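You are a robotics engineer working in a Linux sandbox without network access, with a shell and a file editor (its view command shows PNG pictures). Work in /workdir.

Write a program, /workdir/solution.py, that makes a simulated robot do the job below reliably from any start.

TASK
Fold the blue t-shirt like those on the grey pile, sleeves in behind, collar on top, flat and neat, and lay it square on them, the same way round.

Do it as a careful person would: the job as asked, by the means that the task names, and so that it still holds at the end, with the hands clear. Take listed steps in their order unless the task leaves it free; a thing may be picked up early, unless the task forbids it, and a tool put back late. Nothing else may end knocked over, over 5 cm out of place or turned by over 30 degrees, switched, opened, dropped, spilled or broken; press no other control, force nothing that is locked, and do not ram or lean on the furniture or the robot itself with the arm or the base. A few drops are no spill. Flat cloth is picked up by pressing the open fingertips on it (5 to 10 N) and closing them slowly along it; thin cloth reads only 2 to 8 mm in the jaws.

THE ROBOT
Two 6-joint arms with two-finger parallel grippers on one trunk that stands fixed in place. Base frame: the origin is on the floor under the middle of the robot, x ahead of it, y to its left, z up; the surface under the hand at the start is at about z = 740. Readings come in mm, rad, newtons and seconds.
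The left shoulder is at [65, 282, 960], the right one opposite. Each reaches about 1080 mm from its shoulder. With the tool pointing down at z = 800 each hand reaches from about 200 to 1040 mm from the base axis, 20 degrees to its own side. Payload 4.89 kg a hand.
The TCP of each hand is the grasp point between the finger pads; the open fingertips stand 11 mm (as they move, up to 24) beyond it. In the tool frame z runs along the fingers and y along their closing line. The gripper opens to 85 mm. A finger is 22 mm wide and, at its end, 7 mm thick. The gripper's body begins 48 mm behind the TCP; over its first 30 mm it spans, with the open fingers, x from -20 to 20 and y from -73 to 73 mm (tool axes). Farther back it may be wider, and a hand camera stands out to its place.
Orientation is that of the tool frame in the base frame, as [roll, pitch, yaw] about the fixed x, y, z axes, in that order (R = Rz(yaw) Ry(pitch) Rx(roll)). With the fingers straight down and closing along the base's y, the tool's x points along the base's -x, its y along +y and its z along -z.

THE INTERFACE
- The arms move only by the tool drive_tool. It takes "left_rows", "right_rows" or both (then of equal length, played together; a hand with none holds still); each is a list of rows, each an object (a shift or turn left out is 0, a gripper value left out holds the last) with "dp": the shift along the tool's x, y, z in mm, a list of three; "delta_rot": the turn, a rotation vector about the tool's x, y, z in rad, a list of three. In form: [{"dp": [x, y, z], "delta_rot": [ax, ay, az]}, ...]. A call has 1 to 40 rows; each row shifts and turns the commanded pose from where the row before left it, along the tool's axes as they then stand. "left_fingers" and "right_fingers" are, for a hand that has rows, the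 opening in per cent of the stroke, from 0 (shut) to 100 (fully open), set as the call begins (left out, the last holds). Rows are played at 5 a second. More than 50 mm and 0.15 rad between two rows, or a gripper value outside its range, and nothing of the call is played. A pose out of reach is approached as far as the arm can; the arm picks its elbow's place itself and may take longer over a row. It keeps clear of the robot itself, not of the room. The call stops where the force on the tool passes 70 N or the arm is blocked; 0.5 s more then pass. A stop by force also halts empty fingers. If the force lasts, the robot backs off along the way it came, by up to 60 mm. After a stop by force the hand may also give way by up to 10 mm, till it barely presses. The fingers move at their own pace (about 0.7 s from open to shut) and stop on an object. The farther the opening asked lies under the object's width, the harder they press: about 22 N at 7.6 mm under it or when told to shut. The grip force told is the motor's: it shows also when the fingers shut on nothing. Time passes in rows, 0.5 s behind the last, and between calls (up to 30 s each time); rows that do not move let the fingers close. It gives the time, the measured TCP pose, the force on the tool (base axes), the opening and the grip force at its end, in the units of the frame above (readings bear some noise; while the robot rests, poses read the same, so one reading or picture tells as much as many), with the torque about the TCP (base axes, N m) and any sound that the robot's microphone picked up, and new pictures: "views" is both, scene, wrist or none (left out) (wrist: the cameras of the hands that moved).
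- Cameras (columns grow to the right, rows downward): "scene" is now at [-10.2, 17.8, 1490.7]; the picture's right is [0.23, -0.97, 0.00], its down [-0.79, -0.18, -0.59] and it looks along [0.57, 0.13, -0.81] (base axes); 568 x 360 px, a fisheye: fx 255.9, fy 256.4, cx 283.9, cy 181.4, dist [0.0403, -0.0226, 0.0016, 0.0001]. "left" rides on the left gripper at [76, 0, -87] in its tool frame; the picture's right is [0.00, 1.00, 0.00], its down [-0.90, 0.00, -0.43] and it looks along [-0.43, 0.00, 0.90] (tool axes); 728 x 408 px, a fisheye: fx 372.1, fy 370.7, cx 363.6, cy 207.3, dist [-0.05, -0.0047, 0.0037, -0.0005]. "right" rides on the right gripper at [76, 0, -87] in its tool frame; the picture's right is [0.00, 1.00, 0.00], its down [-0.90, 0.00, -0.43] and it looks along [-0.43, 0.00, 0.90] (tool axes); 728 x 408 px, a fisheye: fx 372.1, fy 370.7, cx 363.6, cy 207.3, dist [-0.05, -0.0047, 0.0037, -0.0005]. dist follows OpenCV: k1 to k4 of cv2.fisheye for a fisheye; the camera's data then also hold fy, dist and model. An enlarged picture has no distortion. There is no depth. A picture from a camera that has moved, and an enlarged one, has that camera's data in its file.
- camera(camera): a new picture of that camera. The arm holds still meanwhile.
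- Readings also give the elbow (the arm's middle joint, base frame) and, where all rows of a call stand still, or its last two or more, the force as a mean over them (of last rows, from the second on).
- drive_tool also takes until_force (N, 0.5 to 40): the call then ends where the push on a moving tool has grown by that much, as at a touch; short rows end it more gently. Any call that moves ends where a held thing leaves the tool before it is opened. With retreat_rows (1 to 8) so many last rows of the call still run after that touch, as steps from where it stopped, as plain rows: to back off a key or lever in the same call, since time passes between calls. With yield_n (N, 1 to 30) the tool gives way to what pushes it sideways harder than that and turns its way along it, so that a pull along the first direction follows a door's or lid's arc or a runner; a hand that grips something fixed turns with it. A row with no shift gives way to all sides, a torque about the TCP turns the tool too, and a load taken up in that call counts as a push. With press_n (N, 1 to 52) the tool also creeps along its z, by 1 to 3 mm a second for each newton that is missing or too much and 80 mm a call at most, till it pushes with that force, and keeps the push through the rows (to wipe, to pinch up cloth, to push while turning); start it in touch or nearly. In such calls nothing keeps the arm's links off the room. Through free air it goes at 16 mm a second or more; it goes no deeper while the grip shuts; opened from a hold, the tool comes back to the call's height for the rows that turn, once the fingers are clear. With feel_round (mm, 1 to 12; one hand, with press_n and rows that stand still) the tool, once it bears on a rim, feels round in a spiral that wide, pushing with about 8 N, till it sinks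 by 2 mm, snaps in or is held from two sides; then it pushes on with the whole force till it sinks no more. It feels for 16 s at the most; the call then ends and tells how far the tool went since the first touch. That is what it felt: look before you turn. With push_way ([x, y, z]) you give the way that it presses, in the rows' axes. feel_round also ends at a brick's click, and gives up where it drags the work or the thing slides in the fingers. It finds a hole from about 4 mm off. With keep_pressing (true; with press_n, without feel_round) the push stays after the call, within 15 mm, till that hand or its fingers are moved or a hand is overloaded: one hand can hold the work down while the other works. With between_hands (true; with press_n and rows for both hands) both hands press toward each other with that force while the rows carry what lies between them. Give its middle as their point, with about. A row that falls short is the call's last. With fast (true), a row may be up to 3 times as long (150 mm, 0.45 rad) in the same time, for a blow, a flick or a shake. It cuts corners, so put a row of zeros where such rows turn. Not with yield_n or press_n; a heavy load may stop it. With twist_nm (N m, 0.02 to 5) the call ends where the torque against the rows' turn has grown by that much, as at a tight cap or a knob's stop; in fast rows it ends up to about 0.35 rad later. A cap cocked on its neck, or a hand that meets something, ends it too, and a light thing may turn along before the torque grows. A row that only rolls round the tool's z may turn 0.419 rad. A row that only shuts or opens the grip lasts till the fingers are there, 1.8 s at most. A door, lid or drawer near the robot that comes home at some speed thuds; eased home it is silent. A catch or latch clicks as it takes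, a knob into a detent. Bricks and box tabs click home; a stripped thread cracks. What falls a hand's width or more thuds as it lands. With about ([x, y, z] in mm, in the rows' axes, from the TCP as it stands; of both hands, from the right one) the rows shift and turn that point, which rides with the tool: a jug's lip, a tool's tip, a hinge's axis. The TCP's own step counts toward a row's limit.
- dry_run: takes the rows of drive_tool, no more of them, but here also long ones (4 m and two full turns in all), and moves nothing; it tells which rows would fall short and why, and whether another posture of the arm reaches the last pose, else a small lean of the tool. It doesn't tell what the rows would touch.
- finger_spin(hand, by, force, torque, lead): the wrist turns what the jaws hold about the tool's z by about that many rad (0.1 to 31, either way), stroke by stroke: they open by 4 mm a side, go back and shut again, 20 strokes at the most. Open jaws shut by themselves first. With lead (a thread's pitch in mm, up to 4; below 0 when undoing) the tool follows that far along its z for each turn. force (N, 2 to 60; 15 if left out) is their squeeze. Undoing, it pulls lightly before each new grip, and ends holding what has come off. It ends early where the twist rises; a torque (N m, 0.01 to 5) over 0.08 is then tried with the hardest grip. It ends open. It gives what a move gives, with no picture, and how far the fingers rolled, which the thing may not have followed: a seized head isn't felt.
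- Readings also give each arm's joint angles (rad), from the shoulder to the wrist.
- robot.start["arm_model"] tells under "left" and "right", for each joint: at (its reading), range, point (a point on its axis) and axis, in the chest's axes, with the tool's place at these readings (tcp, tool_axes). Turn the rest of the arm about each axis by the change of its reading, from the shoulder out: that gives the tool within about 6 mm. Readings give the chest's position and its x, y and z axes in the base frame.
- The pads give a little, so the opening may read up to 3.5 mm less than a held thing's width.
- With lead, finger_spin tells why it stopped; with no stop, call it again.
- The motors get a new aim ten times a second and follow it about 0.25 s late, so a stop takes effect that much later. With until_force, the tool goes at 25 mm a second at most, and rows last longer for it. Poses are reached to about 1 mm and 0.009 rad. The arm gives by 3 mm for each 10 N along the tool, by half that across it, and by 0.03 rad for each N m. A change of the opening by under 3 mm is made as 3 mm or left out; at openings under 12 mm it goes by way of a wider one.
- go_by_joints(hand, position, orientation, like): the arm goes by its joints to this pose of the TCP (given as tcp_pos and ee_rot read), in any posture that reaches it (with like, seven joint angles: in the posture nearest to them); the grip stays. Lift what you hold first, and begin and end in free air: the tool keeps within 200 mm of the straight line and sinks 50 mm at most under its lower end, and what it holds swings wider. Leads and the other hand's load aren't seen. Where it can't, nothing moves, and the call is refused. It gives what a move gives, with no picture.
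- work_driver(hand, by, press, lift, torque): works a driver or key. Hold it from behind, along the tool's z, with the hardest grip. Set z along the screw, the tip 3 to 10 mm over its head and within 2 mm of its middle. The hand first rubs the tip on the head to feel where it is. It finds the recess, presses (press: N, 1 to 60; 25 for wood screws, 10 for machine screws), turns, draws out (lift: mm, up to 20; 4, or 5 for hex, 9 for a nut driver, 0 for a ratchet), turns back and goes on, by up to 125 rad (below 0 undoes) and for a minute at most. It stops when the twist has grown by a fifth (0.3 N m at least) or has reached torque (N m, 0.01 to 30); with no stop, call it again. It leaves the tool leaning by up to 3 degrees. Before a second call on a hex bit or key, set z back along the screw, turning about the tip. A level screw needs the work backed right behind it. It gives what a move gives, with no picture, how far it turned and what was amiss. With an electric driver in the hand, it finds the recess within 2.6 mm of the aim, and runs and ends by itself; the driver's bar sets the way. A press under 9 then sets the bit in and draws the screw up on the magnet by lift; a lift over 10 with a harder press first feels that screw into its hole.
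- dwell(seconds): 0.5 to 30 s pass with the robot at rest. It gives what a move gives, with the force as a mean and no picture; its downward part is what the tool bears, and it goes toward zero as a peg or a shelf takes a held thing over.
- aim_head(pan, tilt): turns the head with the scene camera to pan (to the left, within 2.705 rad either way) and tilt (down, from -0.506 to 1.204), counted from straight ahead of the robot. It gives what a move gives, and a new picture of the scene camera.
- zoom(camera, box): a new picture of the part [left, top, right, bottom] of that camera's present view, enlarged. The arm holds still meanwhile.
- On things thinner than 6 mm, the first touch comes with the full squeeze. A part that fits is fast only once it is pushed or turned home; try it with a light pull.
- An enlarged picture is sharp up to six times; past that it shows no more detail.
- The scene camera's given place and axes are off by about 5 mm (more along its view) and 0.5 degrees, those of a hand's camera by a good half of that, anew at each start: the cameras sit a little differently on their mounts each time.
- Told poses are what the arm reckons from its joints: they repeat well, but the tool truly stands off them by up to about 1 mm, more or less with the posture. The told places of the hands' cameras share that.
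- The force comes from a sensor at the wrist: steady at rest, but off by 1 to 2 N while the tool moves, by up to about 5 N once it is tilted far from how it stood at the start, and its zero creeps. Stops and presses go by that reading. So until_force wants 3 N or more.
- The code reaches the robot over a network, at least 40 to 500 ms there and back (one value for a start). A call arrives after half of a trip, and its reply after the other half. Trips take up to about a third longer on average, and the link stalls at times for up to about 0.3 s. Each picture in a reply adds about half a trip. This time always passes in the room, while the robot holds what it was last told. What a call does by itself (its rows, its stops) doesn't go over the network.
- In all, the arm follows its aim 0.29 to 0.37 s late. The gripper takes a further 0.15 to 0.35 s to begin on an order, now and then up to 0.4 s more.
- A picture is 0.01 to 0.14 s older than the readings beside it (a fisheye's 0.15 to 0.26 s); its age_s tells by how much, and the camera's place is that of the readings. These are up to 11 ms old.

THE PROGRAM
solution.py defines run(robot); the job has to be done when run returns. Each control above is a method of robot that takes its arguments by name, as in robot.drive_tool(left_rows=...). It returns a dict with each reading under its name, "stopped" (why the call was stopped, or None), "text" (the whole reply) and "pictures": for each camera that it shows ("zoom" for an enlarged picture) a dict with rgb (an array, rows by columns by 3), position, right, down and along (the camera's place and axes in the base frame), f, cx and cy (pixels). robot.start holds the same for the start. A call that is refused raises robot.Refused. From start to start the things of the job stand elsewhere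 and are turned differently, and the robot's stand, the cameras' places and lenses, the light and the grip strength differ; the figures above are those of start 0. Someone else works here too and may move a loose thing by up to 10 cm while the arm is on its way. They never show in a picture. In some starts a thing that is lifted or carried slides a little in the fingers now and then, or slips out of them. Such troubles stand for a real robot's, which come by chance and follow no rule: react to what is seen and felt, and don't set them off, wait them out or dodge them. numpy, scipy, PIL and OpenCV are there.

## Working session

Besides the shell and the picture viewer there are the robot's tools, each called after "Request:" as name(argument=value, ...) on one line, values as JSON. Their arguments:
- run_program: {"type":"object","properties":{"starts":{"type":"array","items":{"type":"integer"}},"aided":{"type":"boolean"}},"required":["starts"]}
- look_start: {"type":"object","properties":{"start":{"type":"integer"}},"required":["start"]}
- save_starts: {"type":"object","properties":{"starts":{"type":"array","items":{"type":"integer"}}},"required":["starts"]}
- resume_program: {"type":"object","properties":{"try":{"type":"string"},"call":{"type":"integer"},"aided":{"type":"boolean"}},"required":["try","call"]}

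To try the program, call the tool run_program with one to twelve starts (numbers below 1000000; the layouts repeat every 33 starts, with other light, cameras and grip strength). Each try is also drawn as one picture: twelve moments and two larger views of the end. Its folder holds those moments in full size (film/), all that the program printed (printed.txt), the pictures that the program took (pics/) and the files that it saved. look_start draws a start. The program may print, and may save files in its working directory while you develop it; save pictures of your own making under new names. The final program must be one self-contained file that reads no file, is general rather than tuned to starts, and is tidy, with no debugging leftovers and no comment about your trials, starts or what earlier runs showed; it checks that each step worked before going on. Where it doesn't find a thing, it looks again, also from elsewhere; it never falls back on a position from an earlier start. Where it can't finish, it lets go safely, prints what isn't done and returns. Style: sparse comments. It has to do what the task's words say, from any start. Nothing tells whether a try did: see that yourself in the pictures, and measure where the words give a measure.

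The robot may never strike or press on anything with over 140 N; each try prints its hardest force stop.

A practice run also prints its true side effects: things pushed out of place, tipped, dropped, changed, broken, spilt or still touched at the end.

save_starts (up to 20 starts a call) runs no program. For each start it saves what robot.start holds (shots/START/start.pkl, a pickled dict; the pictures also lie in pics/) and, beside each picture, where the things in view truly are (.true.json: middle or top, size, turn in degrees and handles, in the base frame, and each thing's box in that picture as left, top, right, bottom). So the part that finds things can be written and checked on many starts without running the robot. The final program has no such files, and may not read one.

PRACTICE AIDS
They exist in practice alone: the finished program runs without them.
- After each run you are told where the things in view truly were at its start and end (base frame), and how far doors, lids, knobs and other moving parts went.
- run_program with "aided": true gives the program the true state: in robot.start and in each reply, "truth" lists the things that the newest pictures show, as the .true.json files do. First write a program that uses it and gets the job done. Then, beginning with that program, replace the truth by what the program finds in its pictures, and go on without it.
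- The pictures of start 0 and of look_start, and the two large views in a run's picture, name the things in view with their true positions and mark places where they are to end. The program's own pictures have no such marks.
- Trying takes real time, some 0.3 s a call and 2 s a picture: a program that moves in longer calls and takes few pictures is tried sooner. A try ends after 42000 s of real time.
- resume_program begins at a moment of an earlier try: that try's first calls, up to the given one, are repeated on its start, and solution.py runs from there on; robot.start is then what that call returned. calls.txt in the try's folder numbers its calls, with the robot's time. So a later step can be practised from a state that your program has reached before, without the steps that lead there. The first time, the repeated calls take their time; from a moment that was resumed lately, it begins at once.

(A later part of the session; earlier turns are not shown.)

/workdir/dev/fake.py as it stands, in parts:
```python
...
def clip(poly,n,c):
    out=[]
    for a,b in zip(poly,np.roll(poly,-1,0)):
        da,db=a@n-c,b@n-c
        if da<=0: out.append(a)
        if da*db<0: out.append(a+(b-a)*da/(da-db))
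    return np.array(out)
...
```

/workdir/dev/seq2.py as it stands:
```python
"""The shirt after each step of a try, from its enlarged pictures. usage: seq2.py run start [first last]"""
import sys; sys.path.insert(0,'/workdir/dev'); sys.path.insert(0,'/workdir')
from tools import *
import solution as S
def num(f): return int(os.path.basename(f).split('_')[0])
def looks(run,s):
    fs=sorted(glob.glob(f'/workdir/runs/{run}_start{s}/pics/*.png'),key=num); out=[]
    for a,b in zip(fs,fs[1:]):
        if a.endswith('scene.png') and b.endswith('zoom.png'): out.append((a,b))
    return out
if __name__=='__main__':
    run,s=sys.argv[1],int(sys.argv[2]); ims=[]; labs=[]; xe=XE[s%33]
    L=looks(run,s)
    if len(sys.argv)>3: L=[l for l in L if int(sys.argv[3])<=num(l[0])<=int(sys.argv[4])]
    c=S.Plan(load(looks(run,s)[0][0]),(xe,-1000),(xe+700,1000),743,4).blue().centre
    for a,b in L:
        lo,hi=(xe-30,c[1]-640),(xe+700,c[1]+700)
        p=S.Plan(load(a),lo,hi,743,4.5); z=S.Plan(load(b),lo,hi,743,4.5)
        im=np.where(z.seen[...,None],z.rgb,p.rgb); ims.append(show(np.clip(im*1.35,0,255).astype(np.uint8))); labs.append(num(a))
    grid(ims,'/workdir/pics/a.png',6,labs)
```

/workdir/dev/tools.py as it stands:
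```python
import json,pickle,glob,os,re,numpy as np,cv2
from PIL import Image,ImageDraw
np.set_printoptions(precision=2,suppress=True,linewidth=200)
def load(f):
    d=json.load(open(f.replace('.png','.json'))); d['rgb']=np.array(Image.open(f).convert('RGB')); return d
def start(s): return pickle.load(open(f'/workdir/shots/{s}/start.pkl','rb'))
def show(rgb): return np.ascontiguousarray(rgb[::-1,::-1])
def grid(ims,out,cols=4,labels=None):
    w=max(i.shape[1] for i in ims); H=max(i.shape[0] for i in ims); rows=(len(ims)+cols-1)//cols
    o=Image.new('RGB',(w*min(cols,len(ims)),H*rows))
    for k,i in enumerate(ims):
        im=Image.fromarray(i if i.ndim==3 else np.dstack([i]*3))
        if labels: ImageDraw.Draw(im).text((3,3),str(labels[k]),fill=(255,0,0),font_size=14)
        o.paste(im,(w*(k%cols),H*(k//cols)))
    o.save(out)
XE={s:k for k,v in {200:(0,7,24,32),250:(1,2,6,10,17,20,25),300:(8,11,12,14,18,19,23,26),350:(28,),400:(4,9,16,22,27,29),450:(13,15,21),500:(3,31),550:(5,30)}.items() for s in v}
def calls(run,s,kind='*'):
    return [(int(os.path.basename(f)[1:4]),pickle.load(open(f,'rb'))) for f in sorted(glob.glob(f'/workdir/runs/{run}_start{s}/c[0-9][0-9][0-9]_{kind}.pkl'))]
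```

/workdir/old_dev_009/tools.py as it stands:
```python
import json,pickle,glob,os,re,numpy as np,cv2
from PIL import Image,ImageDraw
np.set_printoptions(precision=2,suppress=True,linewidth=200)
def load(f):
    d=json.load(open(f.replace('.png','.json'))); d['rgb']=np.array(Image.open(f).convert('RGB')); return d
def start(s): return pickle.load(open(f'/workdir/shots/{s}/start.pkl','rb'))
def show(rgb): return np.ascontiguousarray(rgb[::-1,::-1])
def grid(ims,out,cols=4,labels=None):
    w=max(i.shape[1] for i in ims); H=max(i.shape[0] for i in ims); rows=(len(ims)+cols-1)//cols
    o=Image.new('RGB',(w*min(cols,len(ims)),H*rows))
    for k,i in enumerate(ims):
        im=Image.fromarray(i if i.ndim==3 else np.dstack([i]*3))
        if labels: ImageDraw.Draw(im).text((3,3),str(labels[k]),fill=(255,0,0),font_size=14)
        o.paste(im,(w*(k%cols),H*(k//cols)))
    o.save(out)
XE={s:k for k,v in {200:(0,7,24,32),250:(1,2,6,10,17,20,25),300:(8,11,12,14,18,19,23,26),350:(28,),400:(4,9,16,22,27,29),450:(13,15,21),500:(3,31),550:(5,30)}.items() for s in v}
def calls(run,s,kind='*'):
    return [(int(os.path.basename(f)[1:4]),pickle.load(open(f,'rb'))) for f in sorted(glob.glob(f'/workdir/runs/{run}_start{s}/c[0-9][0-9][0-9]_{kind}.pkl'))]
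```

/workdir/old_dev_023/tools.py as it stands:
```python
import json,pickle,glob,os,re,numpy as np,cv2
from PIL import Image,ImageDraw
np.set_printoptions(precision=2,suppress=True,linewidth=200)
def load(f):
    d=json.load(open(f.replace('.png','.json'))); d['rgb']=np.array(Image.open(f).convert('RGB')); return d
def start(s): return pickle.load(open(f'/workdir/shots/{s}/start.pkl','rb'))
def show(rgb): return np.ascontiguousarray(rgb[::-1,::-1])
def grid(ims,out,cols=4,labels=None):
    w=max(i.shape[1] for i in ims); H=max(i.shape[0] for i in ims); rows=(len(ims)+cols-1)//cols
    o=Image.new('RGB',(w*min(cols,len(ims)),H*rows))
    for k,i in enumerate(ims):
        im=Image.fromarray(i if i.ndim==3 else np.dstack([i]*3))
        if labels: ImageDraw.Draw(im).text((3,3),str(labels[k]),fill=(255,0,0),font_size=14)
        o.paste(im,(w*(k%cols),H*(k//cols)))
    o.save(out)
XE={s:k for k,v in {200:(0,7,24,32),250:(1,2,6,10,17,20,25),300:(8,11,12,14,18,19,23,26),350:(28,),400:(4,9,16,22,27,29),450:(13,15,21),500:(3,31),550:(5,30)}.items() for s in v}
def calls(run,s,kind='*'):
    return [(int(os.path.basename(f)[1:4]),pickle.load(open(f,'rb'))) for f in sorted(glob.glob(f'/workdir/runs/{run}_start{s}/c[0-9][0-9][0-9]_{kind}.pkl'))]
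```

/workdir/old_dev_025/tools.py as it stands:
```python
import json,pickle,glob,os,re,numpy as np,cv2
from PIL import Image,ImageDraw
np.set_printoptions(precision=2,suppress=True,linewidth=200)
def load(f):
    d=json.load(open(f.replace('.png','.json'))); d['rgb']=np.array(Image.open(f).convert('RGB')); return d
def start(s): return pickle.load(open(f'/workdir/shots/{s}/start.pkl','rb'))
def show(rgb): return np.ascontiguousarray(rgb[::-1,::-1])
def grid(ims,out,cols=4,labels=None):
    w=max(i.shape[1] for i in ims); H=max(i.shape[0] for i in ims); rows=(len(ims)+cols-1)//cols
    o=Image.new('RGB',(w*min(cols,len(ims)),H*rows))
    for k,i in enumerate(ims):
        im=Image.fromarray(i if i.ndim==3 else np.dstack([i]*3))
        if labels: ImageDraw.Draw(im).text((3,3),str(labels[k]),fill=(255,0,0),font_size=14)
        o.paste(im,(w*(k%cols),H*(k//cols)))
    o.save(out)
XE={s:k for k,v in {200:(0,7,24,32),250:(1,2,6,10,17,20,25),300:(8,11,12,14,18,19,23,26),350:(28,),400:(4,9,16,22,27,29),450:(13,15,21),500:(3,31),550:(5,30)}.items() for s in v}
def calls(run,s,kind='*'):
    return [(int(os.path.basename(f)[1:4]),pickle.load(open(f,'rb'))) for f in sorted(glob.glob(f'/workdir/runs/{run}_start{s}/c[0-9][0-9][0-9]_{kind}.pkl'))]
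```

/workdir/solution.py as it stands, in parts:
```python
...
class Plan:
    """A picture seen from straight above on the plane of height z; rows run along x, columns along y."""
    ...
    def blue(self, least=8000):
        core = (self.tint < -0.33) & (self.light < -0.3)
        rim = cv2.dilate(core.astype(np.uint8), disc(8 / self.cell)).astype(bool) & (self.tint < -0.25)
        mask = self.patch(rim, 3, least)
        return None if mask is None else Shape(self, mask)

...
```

```bash
cd /workdir/dev && cat > lines.py <<'E'
import sys; sys.path.insert(0,'/workdir/dev'); sys.path.insert(0,'/workdir')
from tools import *
import solution as S
from seq2 import looks,num
run,want=sys.argv[1:3]; out=[]
for d in sorted(glob.glob(f'/workdir/runs/{run}_*')):
    n=int(d.split('start')[1]); L=[l for l in open(d+'/printed.txt') if l[:2] in('L ','X ')]; K=looks(run,n)[-len(L):]
    for l,(a,b) in list(zip(L,K))[1:]:
        m=re.match(r'L (.) len (\d+) held (\d) (\d+) free (\[.*\])',l)
        if m and m[1] in want:
            p=load(b); sh=S.Plan(p,(150,-700),(1200,900),743,4.).blue(); c=(sh.points.min(0)+sh.points.max(0))/2
            im=S.Plan(p,c-[170,420],c+[170,420],743,2.4).rgb; h=int(m[3]); e=eval(m[5])[(h+2)%4]
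            out.append(((m[1],h>1,e),show(np.clip(im*1.5,0,255).astype(np.uint8)),f'{m[1]} {n} {"sleeve" if h>1 else "hem"} {m[4]} -> {e}'))
out.sort(key=lambda o:o[0]); grid([o[1] for o in out],'/workdir/pics/a.png',5,[o[2] for o in out])
E
python lines.py 030 B
```

```text
(no output)
```

View /workdir/pics/a.png

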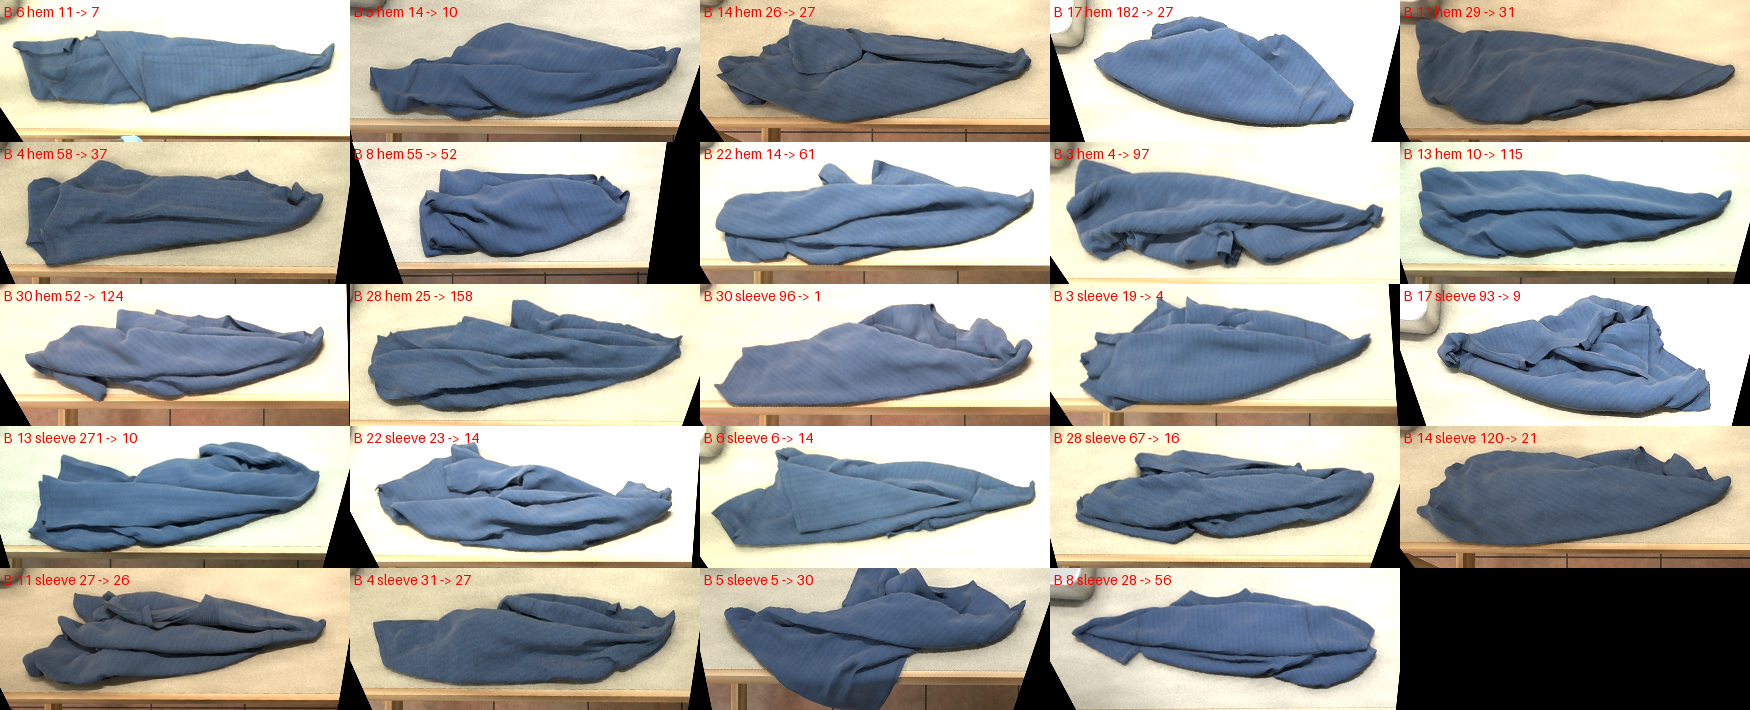

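```bash
cd /workdir; ls; cmp solution.py old_dev_029/solution_029.py && echo same; wc -l solution.py dev/*.py | tail -60; diff old_dev_029/job.py dev/job.py; nproc; df -h /workdir
```

```text
dev
old_dev_009
old_dev_023
old_dev_025
old_dev_026
old_dev_027
old_dev_028
old_dev_029
pics
runs
shots
solution.py
start0
same
    33 dev/first.py
    20 dev/flare.py
    19 dev/fview.py
    17 dev/gf.py
    11 dev/grip.py
    11 dev/hang.py
    23 dev/held.py
   539 dev/job.py
    13 dev/knee.py
  1617 dev/lib.py
  1474 dev/lib_old.py
    14 dev/lines.py
    12 dev/main.py
    10 dev/map.py
    15 dev/mc.py
    23 dev/mc2.py
     7 dev/mc3.py
    13 dev/mont.py
    24 dev/moved.py
    24 dev/overs.py
    13 dev/pick.py
   191 dev/pile.py
    16 dev/piles.py
     8 dev/pin.py
    17 dev/pins.py
    11 dev/pl.py
    13 dev/plans.py
   221 dev/prim.py
    14 dev/prior.py
    29 dev/refake.py
    16 dev/refit.py
    13 dev/replan.py
    40 dev/replay.py
    10 dev/res.py
   101 dev/room.py
    26 dev/second.py
    15 dev/seq.py
    20 dev/seq2.py
    18 dev/sides.py
    20 dev/stats.py
    15 dev/stats2.py
    11 dev/t30.py
    11 dev/tint.py
    18 dev/tools.py
     8 dev/tops.py
     9 dev/tops2.py
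    11 dev/tr.py
    12 dev/tucks.py
    13 dev/unc.py
     8 dev/unc2.py
   342 dev/vis.py
    26 dev/why.py
    28 dev/why2.py
    18 dev/why3.py
    28 dev/why4.py
    14 dev/x1.py
    58 dev/x2.py
    18 dev/x3.py
    28 dev/xbase.py
  8039 total
72c72
<     def plan_line(self, hand, length=660.0):
---
>     def plan_line(self, hand, lengths=(770.0, 715.0, 660.0), lead=1):
77,84c77,86
<         clearance = room.clearance(middles[:, None] + np.outer(np.linspace(-1, 1, 15), [0, length / 2 + 40])).min(1)
<         cost = 0.1 * np.abs(middles - [min(room.near + 270, 740), room.middle + 60]) @ [2, 0.5] - np.minimum(clearance, 80)
<         # The higher the shirt hangs, the better its lowest corner shows afterwards.
<         options = sorted((cost[k] + extra, k, height) for k in np.argsort(cost)[:60] for height, extra in ((790, 0), (755, 12), (720, 24)))
<         for middle, height in ((middles[k], height) for _, k, height in options):
<             ends = {h: middle + [0, SIDE[h] * length / 2] for h in HANDS}
<             if length and not any(self.grips({h: Spot(xy, 0.0, 0.6) for h, xy in ends.items()})):
<                 continue
---
>         options = []
>         for length in lengths:
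>             clearance = room.clearance(middles[:, None] + np.outer(np.linspace(-1, 1, 15), [0, length / 2 + 40])).min(1)
>             cost = 0.1 * np.abs(middles - [min(room.near + 270, 740), room.middle + 60]) @ [2, 0.5] - np.minimum(clearance, 80)
>             # The higher the shirt hangs and the longer the line, the better its lowest corner shows afterwards.
>             options += [(cost[k] - 0.35 * (length + height), k, length, height) for k in np.argsort(cost)[:60] for height in (790, 755, 720)]
>         for _, k, length, height in sorted(options):
>             ends = {h: middles[k] + [0, SIDE[h] * length / 2] for h in HANDS}
>             ways = ((0, height, {"speed": 550}), (0, height, {"rows": 2}), (0.17 * lead, height - 60 * lead, {"speed": 400}),
>                     (0.88, 60, {"speed": 450}), (1, 10, {"speed": 300}))
86,88c88,89
<                 legs = self.legs({hand: self.body.arms[hand].bearing(middle)}, ({hand: first}, height, 0, {"speed": 550}),
<                                  ({hand: first}, height, 0, {"rows": 2}), ({hand: last + 0.12 * (first - last)}, 60, 0, {"speed": 450}),
<                                  ({hand: last}, 10, 0, {"speed": 300}))
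---
>                 legs = self.legs({hand: self.body.arms[hand].bearing(middles[k])},
>                                  *(({hand: first + part * (last - first)}, z, 0, pace) for part, z, pace in ways))
90c91,92
<                     return legs
---
>                     if not length or any(self.grips({h: Spot(xy, 0.0, 0.6) for h, xy in ends.items()})):
>                         return legs
508c510
<         lines = {h: self.misses < 4 and self.plan_line(h) or self.plan_line(h, 0.0) for h in hands}
---
>         lines = {h: self.misses < 4 and self.plan_line(h) or self.plan_line(h, (0.0,)) for h in hands}
2
Filesystem      Size  Used Avail Use% Mounted on
/dev/vda        252G  9.7G   72G  12% /
```

```bash
cd /workdir; cat dev/job.py | head -520
```

```text
class Job(PileHandler):
    """Spreads the heap, folds the sides and then the lower half under, and lays the shirt on the pile."""

    # The steps after which no new fold is begun, and those that it takes to fold the shirt anew.
    STEPS, REFOLD = 76, 12

    def __init__(self, robot):
        super().__init__(robot)
        self.shirt = self.collar = None
        # Where a true corner of the shirt is known to lie, and whether the shirt lies in a line between two.
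        self.corner, self.lined = None, False
        self.expected = None
        # How often the shirt has lain spread since it last hung from a corner, and how often front up to no avail.
        self.sides = self.creased = 0

    def look(self, scene=None, z=TABLE + 3):
        room = self.room
        room.update(self.park() if scene is None else scene)
        shirt = room.whole(z).blue()
        if shirt is None:
            room.update(room.survey())
            shirt = room.whole(z).blue()
        if shirt and z < PILE_TOP and self.on_pile(shirt, 0.55):
            z = PILE_TOP + 12
            shirt = room.whole(z).blue()
        self.shirt = shirt and room.close(shirt.inside, z).blue()
        if self.shirt is None:
            raise Hopeless("the blue shirt is not to be seen on the table")
        snap(self, 'look')

    def shows_front(self, pattern):
        self.room.close(pattern.at(np.array([0, 0, 200, 200]), np.array([-130, 130, 130, -130])), TABLE, 10)
        log('   seam', round(pattern.neck_seam(self.room.zoom), 2))
        return pattern.neck_seam(self.room.zoom) > 0.95

    def point(self, tip):
        """The spot nearest to a tip of the cloth where the fingers have level ground."""
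        room, inward = self.room, self.shirt.inward(tip)
        xys = tip + np.outer(np.arange(21, 90, 8), inward)
        xy = xys[np.argmax(np.minimum(room.plan.read(room.from_other, xys), np.abs(room.plan.read(room.from_pile, xys))) > 24)]
        return Spot(xy, heading(across(inward)), np.pi / 2, tip - xy)

    def line_out(self, corner):
        """Hangs the shirt from a corner, or else from any point, and lays it in a line."""
        shirt = self.shirt
        merit = 40 * np.minimum(shirt.normals @ unit(-shirt.centre) + 0.3, 0) + 70 * shirt.sharpness(shirt.points)
        if corner is not None:
            merit -= np.linalg.norm(shirt.points - corner, axis=1)
        lines = {h: self.plan_line(h) for h in HANDS}
        for tip in shirt.points[np.argsort(-merit)[12 * self.misses::3]]:
            for hand in sorted((h for h in HANDS if lines[h]), key=lambda h: SIDE[h] * (-150 - tip[1])):
                spots = {hand: self.point(tip)}
                for grip in self.grips(spots, above=8.0):
                    way_up = self.body.paths([grip[0], lines[hand][0]], grip[1])[hand]
                    if self.refuge(hand, way_up, self.PARKED[other(hand)]) is None:
                        break
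                    self.pinch(spots, grip, shirt)
                    self.lay_line(hand, lines[hand])
                    self.lined = corner is not None and np.linalg.norm(tip - corner) < 70
                    return
        raise Hopeless("the shirt lies out of reach")

    def lay_line(self, hand, legs):
        """The point that hangs lowest is a true corner, and it ends the line."""
        self.go({hand: self.lifted(hand, self.body.now[hand], 90), "speed": 250}, *legs)
        end = self.body.tip(hand)[:2]
        self.look(self.let_go())
        self.corner = self.shirt.points[np.argmax(np.linalg.norm(self.shirt.points - end, axis=1))]

    def plan_line(self, hand, lengths=(770.0, 715.0, 660.0), lead=1):
        """Legs that let the shirt hang from one hand and lay it along the table or, with no length, in a heap."""
        room = self.room
        xs, ys = np.arange(max(room.near + 150, 440), room.near + 380, 30), room.middle + np.arange(-300, 400, 25)
        middles = np.stack(np.meshgrid(xs, ys), -1).reshape(-1, 2)
        options = []
        for length in lengths:
            clearance = room.clearance(middles[:, None] + np.outer(np.linspace(-1, 1, 15), [0, length / 2 + 40])).min(1)
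            cost = 0.1 * np.abs(middles - [min(room.near + 270, 740), room.middle + 60]) @ [2, 0.5] - np.minimum(clearance, 80)
            # The higher the shirt hangs and the longer the line, the better its lowest corner shows afterwards.
            options += [(cost[k] - 0.35 * (length + height), k, length, height) for k in np.argsort(cost)[:60] for height in (790, 755, 720)]
        for _, k, length, height in sorted(options):
            ends = {h: middles[k] + [0, SIDE[h] * length / 2] for h in HANDS}
            ways = ((0, height, {"speed": 550}), (0, height, {"rows": 2}), (0.17 * lead, height - 60 * lead, {"speed": 400}),
                    (0.88, 60, {"speed": 450}), (1, 10, {"speed": 300}))
            for first, last in ((ends[hand], ends[other(hand)]), (ends[other(hand)], ends[hand])):
                legs = self.legs({hand: self.body.arms[hand].bearing(middles[k])},
                                 *(({hand: first + part * (last - first)}, z, 0, pace) for part, z, pace in ways))
                if legs and all(self.apart({hand: leg[hand], other(hand): self.aside(other(hand))}, 35) for leg in legs):
                    if not length or any(self.grips({h: Spot(xy, 0.0, 0.6) for h, xy in ends.items()})):
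                        return legs
        return None

    def placements(self, holds, marks, aim):
        """Places on the table for two hands, the best first.

        Holds and marks lie ahead and to the left of a common middle, which should be near x = aim. A mark also
        has the clearance that it needs and may name the hand that has to reach it, from no farther than its last number.
        """
        room = self.room
        middles = np.stack(np.meshgrid(np.arange(aim - 180, aim + 181, 15), room.middle + np.arange(-350, 450, 10)), -1).reshape(-1, 2)
        found = []
        for angle in np.arange(-3, 4) * 0.06:
            cost = 0.15 * np.abs(middles[:, 0] - aim) + 90 * abs(angle)
            margin = np.full(len(middles), 40.0)
            for ahead, left, need, hand, reach in marks:
                xy = middles + spun([ahead, left], angle)
                spare = room.clearance(xy) - need
                margin = np.minimum(margin, spare)
                cost += 1.5 * np.maximum(-spare, 0) + 2 * np.maximum(xy[:, 0] - room.far + (95 if hand else 20), 0)
                cost += 2 * np.maximum(room.near + need + 15 - xy[:, 0], 0)
                if hand:
                    r = np.linalg.norm(xy - self.body.arms[hand].base[:2], axis=1)
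                    cost += 0.4 * np.maximum(r - reach + 70, 0)
                    cost += 2 * (np.maximum(r - reach, 0) + np.maximum(self.NEAREST + 25 - r, 0) + np.maximum(room.right + 150 - xy[:, 1], 0))
            cost -= 0.4 * margin
            found += [(cost[k], {h: middles[k] + spun(holds[h], angle) for h in HANDS}) for k in np.argsort(cost)[2 * np.arange(16)**2]]
        return sorted(found, key=lambda each: each[0])

    def lay_out(self, spots, places, hang, going=1, span=None, longest=None):
        """Hangs the shirt from two spots and lays it down going away from the robot (1) or toward it (-1).

        With longest, the hands first draw the cloth taut. Returns where they let go, or None if there was no way to do it.
        """
        b = self.body

        def plan(low, held, span, widths):
            yaws = {h: low[h][3] - heading(held["left"] - held["right"]) for h in HANDS}
            for cost, ends in places(span):
                along, middle = unit(ends["left"] - ends["right"]), (ends["left"] + ends["right"]) / 2
                pair = lambda back, width: {h: middle + going * back * across(along) + SIDE[h] * width / 2 * along for h in HANDS}
                twist = heading(along)
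                down = self.legs(yaws, (pair(90, span), 55, twist, {"speed": 400}), (pair(0, span), 8, twist, {"speed": 200}))
                for back in np.arange(min(hang + 70, middle[0] - 250 if going > 0 else 999), hang - 170, -30) if down else ():
                    up = self.legs(yaws, (pair(back, widths[-1]), hang + 30, twist, {"speed": 500}))
                    if up:
                        up.insert(0, dict(up[0], **{h: up[0][h] + [*(SIDE[h] * (widths[0] - widths[-1]) / 2 * along), 0, 0, 0, 0] for h in HANDS}))
                    if up and self.free(up + down, up[0]):
                        log('   lay', going, round(cost), *ends.values(), 'back', round(back), 'lean', *[np.hypot(*l[h][4:]).round(1) for l in up + down for h in HANDS])
                        return up, down
            return None

        def first_plan(low, held):
            apart = np.linalg.norm(held["left"] - held["right"])
            return plan(low, held, span, (min(apart, span) - 20, longest)) if longest else plan(low, held, apart + 16, (apart + 16,))

        for grip in islice(self.grips(spots, above=8.0 if longest else 5.0), 3):
            planned = first_plan(grip[1], {h: s.xy for h, s in spots.items()})
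            if planned:
                break
        else:
            return None
        held = self.pinch(spots, grip, self.shirt)
        low = dict(b.now)
        up, down = first_plan(low, held) or planned
        self.go(dict({h: self.lifted(h, low[h], 80) for h in HANDS}, speed=250), up[0])
        if longest:
            self.go(dict(up[1], speed=60), until_force=4.0)
            span = np.linalg.norm(b.tip("left") - b.tip("right")) - 10
            log('   span', round(span))
            planned = plan(low, held, span, (span,))
            if planned is None:
                raise Again("no room to lay the shirt")
            up, down = planned
        self.go(up[0], {"rows": 1}, *down)
        ends = {h: b.tip(h)[:2] for h in HANDS}
        self.look(self.let_go())
        return ends

    def by_ends(self):
        """Spreads a shirt that lies in a line from its two ends."""
        def places(span):
            holds = {h: (0, SIDE[h] * span / 2) for h in HANDS}
            marks = [(*holds[h], 50, h, self.LEANING - 25) for h in HANDS]
            marks += [(-back, a, 20, None, 0) for back, wide in ((0, 150), (220, 250), (425, 130)) for a in (-wide, wide)]
            return self.placements(holds, marks, np.clip(0.72 * self.room.near + 630, 780, min(1020, self.room.far - 100)))

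        ends = sorted(self.shirt.ends(), key=lambda xy: -xy[1])
        if ends[0][1] - ends[1][1] < 450 or not self.lay_out(dict(zip(HANDS, map(self.point, ends))), places, 490, 1, 770, 860):
            return False
        # What hung lowest is a true corner too, and less twisted than those that were held.
        (a, b), points = self.shirt.ends(), self.shirt.points
        depths = np.minimum(np.abs((points - a) @ across(unit(b - a))), 300)
        self.corner = points[np.argmax(depths + 450 * self.shirt.sharpness(points))]
        return True

    def by_side(self, pattern, side, shoulder, hem, flip, open_side):
        """Lays the shirt across the table from two spots on one side; what lies beyond them ends under it unless it flips."""
        holds = spun(np.array([shoulder.xy, hem.xy]) - pattern.origin, -pattern.angle) * [1, side]
        if hem.outward is not None:
            holds[1] = LENGTH - 22, 212
        order = HANDS if shoulder.xy[1] > hem.xy[1] else HANDS[::-1]
        for top, bottom in (order, order[::-1])[:1 + (abs(pattern.down[1]) < 0.5)]:
            going = side * SIDE[top] * (-1 if flip else 1)

            def places(span):
                middle = holds.mean(0)
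                spot = lambda down, aside: (going * (aside - middle[1]), SIDE[bottom] * (down - middle[0]) * span / np.linalg.norm(holds[1] - holds[0]))
                marks = [(*spot(*xy), 32, h, self.LEANING) for h, xy in zip((top, bottom), holds)]
                marks += [(*spot(d, a), 32, h, self.UPRIGHT + 40) for h, d in ((top, 55), (bottom, 672)) for a in open_side]
                marks += [(*spot(d, a), 3, None, 0) for d, a in ((0, 75), (0, -75), (LENGTH, 143), (LENGTH, -220), *product((200, 450, LENGTH), (-100, 60)))]
                centre = max(self.room.near + (300 if going > 0 else 230), 540)
                return self.placements({top: spot(*holds[0]), bottom: spot(*holds[1])}, marks, centre + going * middle[1])

            stretch = {} if hem.outward is None else {"span": np.linalg.norm(holds[1] - holds[0]), "longest": 680}
            log('   side', side, 'flip', flip, 'top', top, 'going', going, holds.round().tolist())
            ends = self.lay_out({top: shoulder, bottom: hem}, places, holds[0, 1] + 370, going, **stretch)
            if ends:
                down = unit(ends[bottom] - ends[top])
                self.expected = ends[top] - spun([holds[0, 0], going * SIDE[top] * holds[0, 1]], heading(down)), heading(down)
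                return True
        return False

    def lay_again(self, pattern, flip):
        """Takes the better side by its shoulder and its hem corner, which lets the other side fall open."""
        for side in sorted((1, -1), key=lambda s: -pattern.share(aside=(75 * s, 400 * s))):
            corner = pattern.at(LENGTH, 245 * side)
            tip = self.shirt.tip(corner, unit(corner - pattern.at(400, 0)), 170)
            for aside in (185, 150, 230, 105) if tip is not None else ():
                if pattern.share((0, 150), (side * (aside - 35), side * (aside + 35))) > 0.8:
                    xy = pattern.at(np.interp(aside, HALF[3:7, 1], HALF[3:7, 0]), side * aside)
                    xy = xy - pattern.down * (np.nan_to_num(self.shirt.edge(xy, -pattern.down)) - 24)
                    hem = self.point(tip)
                    line = heading(across(hem.xy - xy))
                    if self.by_side(pattern, side, Spot(xy, line, 1.1), hem._replace(line=line), flip, (-143, -215)):
                        return True
        return False

    def fold_line(self, pattern, asides):
        """The spots on a lengthwise fold line next to the shoulder and to the hem."""
        spots = []
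        for down, aside, out, inset in ((33, asides[0], -1, 22), (LENGTH, asides[1], 1, 18)):
            xy = pattern.at(down, aside)
            insets = np.arange(inset, 110, 8)
            line = xy + np.outer(np.nan_to_num(self.shirt.edge(xy, out * pattern.down)) - insets, out * pattern.down)
            room = np.minimum(*(self.room.clearance(line + s * across(pattern.down)) for s in (-36, 36)))
            spots.append(Spot(line[np.argmax(room > 26)], pattern.angle + np.pi / 2))
        return spots

    def fold_first(self, pattern):
        """Lifts the shirt by the fold line of a side that lies open and lays it with that side under it."""
        for side in sorted((1, -1), key=lambda s: -pattern.at(345, 200 * s)[0]):
            spots = self.fold_line(pattern, side * (STRIP / 2 + [-1, 15]))
            if pattern.lies_open(side) and self.by_side(pattern, side, *spots, False, (-STRIP[0] / 2,)):
< truncated lines 246-267 >
...legs = plan(self.body.now, held) or legs
                    self.go(*legs[:3])
                    self.go(*legs[3:])
                    self.look(self.let_go(), TABLE + 6)
                    return True
        return False

    def fold_error(self, pattern, side):
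        """By how much that side is too wide at the shoulder and at the hem, and how far it is from straight."""
        # Seen from the head, a raised fold seems farther off than it is.
        widths = pattern.widths(side) + 2 - 6 * side * across(pattern.down)[0]
        ends = np.array([widths[:2].mean(), widths[-2:].mean()])
        return ends - STRIP / 2, np.abs(widths - np.linspace(*ends, len(widths))).max()

    def folded_side(self, pattern):
        """The side that lies folded under along its line while the other lies open."""
        for side in (1, -1):
            log('   widths', side, pattern.widths(side).round().astype(int), pattern.lies_open(side))
            error, bend = self.fold_error(pattern, side)
            if np.all(np.abs(error) < [17, 24]) and bend < 30 and pattern.lies_open(-side, 24):
                return side
        return None

    def fold_second(self, pattern, first):
        asides = -first * (STRIP / 2 - 0.7 * self.fold_error(pattern, first)[0])
        self.collar = -pattern.down
        return self.tuck(self.fold_line(pattern, asides), first * across(pattern.down))

    def cross_line(self, folded, down, hands, ratio):
        """Spots for both hands that far from the collar end, that part of the width apart."""
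        middle, out = folded.at(0, folded.length / 2 - down), across(folded.collar)
        probe = middle + (down > folded.length - 60) * 25 * folded.collar
        left, right = (folded.width / 2 + np.nan_to_num(folded.shape.edge(probe + s * folded.width / 2 * out, s * out)) for s in (1, -1))
        return {hand: Spot(middle + (left - right + side * ratio * (left + right)) / 2 * out, heading(folded.collar))
                for hand, side in zip(hands, (1, -1))}

    def plan_carry(self, low, held, collar, hang, place, top, peel):
        """Legs that let the shirt hang from both hands and lay it at the place, the collar first."""
        twist = heading(place.collar) - heading(collar)
        middle = (held["left"] + held["right"]) / 2
        arms = {h: xy - middle + 6 * unit(xy - middle) for h, xy in held.items()}
        pair = lambda xy, angle: {h: xy + spun(arms[h], angle) for h in HANDS}
        first, last, high = middle + peel * collar, place.at(0, 30), hang + 85
        ways = [(pair(middle, 0), self.room.ground(middle) - TABLE + 35, 0, {"speed": 120}), (pair(first, 0), hang + 15, 0, {"speed": 250}),
                (pair(first, 0), high, 0, {"speed": 200})]
        ways += [(pair(first + t * (last - first), t * twist), high, t * twist, {"rows": 2}) for t in (1 - np.cos(np.arange(1, 9) * np.pi / 8)) / 2]
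        ways += [(pair(last, twist), top + hang + 40, twist, {"rows": 4}), (pair(last, twist), top + hang + 5, twist, {"speed": 150})]
        ways += [(pair(place.at(0, d - hang), twist), top + h, twist, {"speed": v}) for d, h, v in ((45, 50, 200), (0, 14, 100))]
        legs = self.legs({h: low[h][3] for h in HANDS}, *ways, rolls={h: low[h][4:] @ way(low[h][3]) for h in HANDS})
        return legs if legs and self.free(legs, low) else None

    def choose_carry(self, lines, collar, hang, opening, places, top, length, count=40):
        """The first place that can be reached from one of the lines, with its spots, grip, peel and legs."""
        choices = [(spots, list(islice(self.grips(spots, opening=opening, above=12.0), count))) for spots in lines]
        for place in places:
            for spots, grips in choices:
                crossed = (spots["left"].xy - spots["right"].xy) @ across(collar) < 0 and place.collar @ collar < 0.5
                for grip, peel in product(() if crossed else grips, (250, 150, 50, -100)):
                    plan = partial(self.plan_carry, collar=collar, hang=hang, place=place.moved(length / 2 * place.collar), top=top, peel=peel)
                    legs = plan(grip[1], {h: s.xy for h, s in spots.items()})
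                    if legs:
                        return place, spots, grip, plan, legs
        return None

    def carry(self, folded, down, ratio, opening, places, top, length):
        """Takes the shirt by a line across it and lays it on the first place in reach, its part beyond the line under it."""
        lines = [self.cross_line(folded, down, hands, ratio) for hands in (HANDS, HANDS[::-1])]
        choice = self.choose_carry(lines, folded.collar, down - opening / 2 + 3, opening, places, top, length)
        if choice is None:
            log('   OUT OF REACH')
            return False
        place, spots, grip, plan, legs = choice
        log('   carry', *[s.xy.round() for s in spots.values()], place.centre.round(), place.collar, plan.keywords['peel'], *[legs[k][h][4:].round(1) for k in (0, 11, -1) for h in HANDS])
        self.go(self.PARKED)
        held = self.pinch(spots, grip, folded.shape, opening)
        log('   held', *[self.body.read(h, "gripper_width") for h in HANDS])
        if min(self.body.read(h, "gripper_width") for h in HANDS) < 4.8 and self.misses < 2:
            raise Again("only the top layer is held")
        legs = plan(self.body.now, held) or legs
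        self.go(*legs[:12])
        self.go(*legs[12:])
        self.collar = place.collar
        self.look(self.let_go(), TABLE + top + 12)
        return True

    def free_places(self):
        """Places on the table from which the folded shirt can be carried onto the pile, those like the pile's first."""
        room = self.room
        centres = np.stack(np.meshgrid(room.near + np.arange(110, 480, 20), np.arange(-300, 460, 20)), -1).reshape(-1, 2)
        goals = [goal for thrift in (0.15, 0.42, 2.0) for goal in [self.within_reach(thrift=thrift)] if goal]
        if not goals:
            raise Hopeless("the pile cannot be brought within reach")
        for to, goal in product((self.home.collar, way(0), way(-np.pi / 2), way(np.pi / 2)), goals):
            rim = np.stack([Place(centres, to).at(a, b) for a in (-140, 0, 140) for b in (-215, -90, 90, 190)], 1)
            gap = room.plan.read(self.swept(goal), rim).min(1)
            spare = np.minimum(room.plan.read(room.from_other, rim).min(1) + 10, np.minimum(gap - 15, 2 * gap - 40))
            spare = np.minimum(spare, rim[..., 0].min(1) - room.near + 20 * round(abs(to[1])))
            cost = self.strain(centres, to, 860) + 4 * np.maximum(15 - spare, 0) - 0.5 * np.minimum(spare, 50)
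            for k in np.argsort(cost)[np.arange(7)**2]:
                place = Place(centres[k], to)
                line = {h: Spot(place.at(72 * SIDE[h], -175), heading(to)) for h in HANDS}
                if spare[k] > -15 and self.choose_carry([line], to, 330, 60.0, [goal], PILE_TOP - TABLE, FOLDED, 6):
                    yield place

    def strip(self):
        """The shirt with both sides folded under, if it lies so."""
        strip = Folded(self.shirt, self.collar)
        fault = strip.fault((STRIP[0] - 15, STRIP[1] + 22), (LENGTH - 30, LENGTH + 30))
        return None if fault else strip

    def packet(self, z, width=WIDTH, slack=0):
        """The shirt folded across as well, as a hand camera sees it, and what is wrong with it."""
        plan = self.misses < 3 and self.overhead(Place(self.shirt.centre, self.collar), z)
        shirt = plan and plan.blue()
        packet = Folded(shirt or self.shirt, self.collar)
        top(self, packet)
        limits = np.array([-22 - slack, 22 + slack])
        return packet, packet.fault(width + limits, FOLDED + limits)

    def fold_across(self, strip):
        return self.carry(strip, FOLDED + 2, 0.54, 75.0, self.free_places(), 0.0, FOLDED)

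    def stack(self, packet, on_pile):
        """Lays the folded shirt on the pile or, where the hands cannot manage that, at a better place on the table."""
        room = self.room
        take = packet, packet.length - 28, 0.58, 60.0
        if not on_pile:
            self.check_pile()
            goal = self.within_reach(packet.shape)
            if goal:
                self.slide(goal.centre)
            room.update(self.park())
        # The cloth comes to lie a little ahead of where it is aimed.
        return (self.carry(*take, [room.pile.moved(-12 * room.pile.collar)], PILE_TOP - TABLE, packet.length)
                or self.carry(*take, self.free_places(), 0.0, packet.length))

    def off_pile(self, packet):
        """How far the folded shirt's edges are from the pile's, at most."""
        shift = self.uncovered(packet.shape)
        log('   uncovered', shift.round())
        if np.linalg.norm(shift) > 12:
            self.room.pile = self.room.pile.moved(shift)
        aside, along = self.room.pile.own(packet.shape.points)
        edges = np.array([aside.max(), -aside.min(), along.max(), -along.min()]) - np.repeat([WIDTH, FOLDED], 2) / 2
        log('PLACED', 'edges', edges.round(), 'ang', round(np.degrees(wrap(heading(packet.collar) - heading(self.room.pile.collar))), 1))
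        print(f"On the pile: {np.ptp(aside):.0f} x {np.ptp(along):.0f} mm, edges within {np.abs(edges).max():.0f} mm of the pile's")
        return np.abs(edges).max()

    def spread(self):
        """One step toward a shirt that lies front up with both sides folded under; returns whether that was the last."""
        shirt, pattern = self.shirt, Pattern(self.shirt, self.room.near, self.expected)
        corner, lined = self.corner, self.lined
        log('   expected', self.expected, pattern.origin, pattern.angle)
        self.corner, self.lined, self.expected = None, False, None
        snap(self, 'fit', pattern)
        log('   merit', round(pattern.quality, 2), 'area', round(shirt.area / 1000))
        if pattern.quality > 0.28 and shirt.area > 140e3 and self.misses < 3:
            self.sides += 1
            front, first = self.shows_front(pattern), self.folded_side(pattern)
            if front and first and abs(pattern.down[1]) > 0.9 and self.fold_second(pattern, first):
                return True
            if front and self.sides < 11 and self.fold_first(pattern):
                return False
            self.creased += front
            if self.sides < 8 and self.creased < 4 and (self.lay_again(pattern, not front) or self.lay_again(pattern, front)):
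                return False
            corner = pattern.corner() if corner is None else corner
        self.sides = self.creased = 0
        try:
            if not (lined and self.misses < 2 and self.by_ends()):
                self.line_out(corner)
        except Again:
            if not self.lifted_off():
                self.corner, self.lined = corner, lined
            raise
        return False

    def lifted_off(self):
        return [h for h in self.holding if self.body.now[h][2] > TABLE + 150]

    def on_pile(self, shirt, share=0.3):
        room = self.room
        return room.pile is not None and np.mean(room.plan.read(room.from_pile, shirt.inside[::20]) < 0) > share

    def fold(self):
        """Goes by what the shirt looks like after each step, and spreads it anew where a fold went wrong.

        Returns what is left undone, if anything.
        """
        stage, lays = "heap", 0
        for left in range(self.STEPS, -self.REFOLD, -1):
            if left <= 0 and stage in ("heap", "loose"):
                break
            try:
                if self.misses:
                    self.recover()
                if stage == "heap":
                    if self.home is None:
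                        self.find_pile()
                    if self.misses < 3:
                        self.make_room(self.on_pile(self.shirt))
                    self.look()
                    stage, lays = "loose", 0
                elif stage == "loose":
                    stage = "strip" if self.spread() else "loose"
                elif stage == "strip":
                    strip = self.misses < 5 and self.strip()
                    stage = "folded" if strip and self.fold_across(strip) else "loose"
                elif stage == "folded":
                    on_pile = self.on_pile(self.shirt)
                    packet, fault = self.packet(PILE_TOP + 10) if on_pile else self.packet(TABLE + 8, WIDTH - 10, 3)
                    off = on_pile and self.off_pile(packet) > 21
                    if on_pile and (not (fault or off) or left < self.REFOLD):
                        self.overlay = packet.centre - self.room.pile.centre
                        stage, flaw = "stacked", fault or off and "it does not lie square on the pile"
                    elif (fault and left >= self.REFOLD) or lays > 2 or self.misses > 4 or not self.stack(packet, on_pile):
                        print("Folding anew:", fault or "it cannot be laid square on the pile")
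                        log('REDO', fault)
                        stage = "heap"
                    else:
                        lays += 1
                else:
                    self.slide(self.home.centre, laden=True)
                    self.look(z=PILE_TOP + 12)
                    packet, _ = self.packet(PILE_TOP + 10)
                    log('   uncovered', self.uncovered(packet.shape).round())
                    slid = not packet.like_pile() or np.linalg.norm(self.uncovered(packet.shape)) > 30
                    fault = slid and "it has slid on the pile"
                    if not fault or left < self.REFOLD:
                        return flaw or fault
                    print("Folding anew:", fault)
                    stage = "heap"
                self.misses = 0
            except (Again, ValueError, self.robot.Refused) as trouble:
                log('AGAIN', trouble, *([] if isinstance(trouble, Again) else ['CRASH', __import__('traceback').format_exc()]))
                print("Trying again:", trouble)
                self.misses += 1
        return "it could not be folded and laid on the pile"

    def recover(self):
        """Puts down what the hands still hold and looks again."""
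        b = self.body
        hands = [h for h in self.lifted_off() if b.read(h, "gripper_width") >= 0.7]
        lines = {h: self.misses < 4 and self.plan_line(h) or self.plan_line(h, (0.0,)) for h in hands}
        lines = {h: legs for h, legs in lines.items() if legs}
        if lines and self.misses < 7:
            hand = min(lines, key=lambda h: np.linalg.norm(lines[h][0][h][:2] - b.now[h][:2]))
            idle, self.holding = other(hand), {hand}
            b.play(b.paths([{idle: b.now[idle], "rows": 3}, {idle: self.aside(idle)}]), **{idle + "_fingers": 50})
            self.lay_line(hand, lines[hand])
            return
        if hands:
            b.play(b.paths([{h: np.r_[b.now[h][:2], TABLE + 140, b.now[h][3:]] for h in hands}]), until_force=15)
        self.holding = {h for h in HANDS if h in hands or b.now[h][2] < TABLE + 150}
```

```bash
cd /workdir; sed -n 240,272p dev/job.py; sed -n 518,540p dev/job.py; cat dev/main.py
```

```text
    def fold_first(self, pattern):
        """Lifts the shirt by the fold line of a side that lies open and lays it with that side under it."""
        for side in sorted((1, -1), key=lambda s: -pattern.at(345, 200 * s)[0]):
            spots = self.fold_line(pattern, side * (STRIP / 2 + [-1, 15]))
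            if pattern.lies_open(side) and self.by_side(pattern, side, *spots, False, (-STRIP[0] / 2,)):
                return True
        return False

    def tuck(self, spots, toward):
        """Folds under: pinches the fold line at both ends, lifts it till the flap hangs and brings it back."""
        def plan(low, held):
            taut = {h: xy + 8 * unit(xy - held[other(h)]) for h, xy in held.items()}
            ways = ((20, 30, {"speed": 150}), (235, 225, {"speed": 300}), (235, 225, {"rows": 2}),
                    (190, 200, {"speed": 200}), (30, 45, {"speed": 250}), (6, 8, {"speed": 110}))
            legs = self.legs({h: low[h][3] for h in HANDS},
                             *(({h: xy + by * toward for h, xy in taut.items()}, height, 0, pace) for by, height, pace in ways))
            return legs if legs and self.free(legs, low) else None

        order = HANDS if spots[0].xy[1] > spots[1].xy[1] else HANDS[::-1]
        for hands in (order, order[::-1]):
            both = dict(zip(hands, spots))
            for grip in islice(self.grips(both), 6):
                legs = plan(grip[1], {h: s.xy for h, s in both.items()})
                if legs:
                    log('   tuck', *[s.xy for s in spots], hands)
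                    held = self.pinch(both, grip, self.shirt)
                    legs = plan(self.body.now, held) or legs
                    self.go(*legs[:3])
                    self.go(*legs[3:])
                    self.look(self.let_go(), TABLE + 6)
                    return True
        return False
        if hands:
            b.play(b.paths([{h: np.r_[b.now[h][:2], TABLE + 140, b.now[h][3:]] for h in hands}]), until_force=15)
        self.holding = {h for h in HANDS if h in hands or b.now[h][2] < TABLE + 150}
        self.look(self.let_go(60.0) if self.holding else None)

    def begin(self):
        self.body.play(self.body.paths([self.PARKED]))
        self.look(self.room.survey())

    def tidy_up(self):
        """Empties the hands, returns the pile and parks the hands; returns whether the pile is in its place."""
        placed = True
        for attempt in range(3 if self.home else 0):
            try:
                if self.holding or attempt:
                    self.recover()
                placed = self.slide(self.home.centre, self.on_pile(self.shirt))
                break
            except (Again, Hopeless, ValueError, self.robot.Refused):
                placed = False
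        self.park()
        return placed


def run(robot):
    job = Job(robot)
    try:
        job.begin()
        undone = job.fold()
    except (Again, Hopeless, ValueError, robot.Refused) as trouble:
        undone = str(trouble)
    if not job.tidy_up():
        print("Not done: the grey pile is not back in its place")
    print(f"Not done with the blue shirt: {undone}" if undone else "The blue shirt lies folded on the pile")
```

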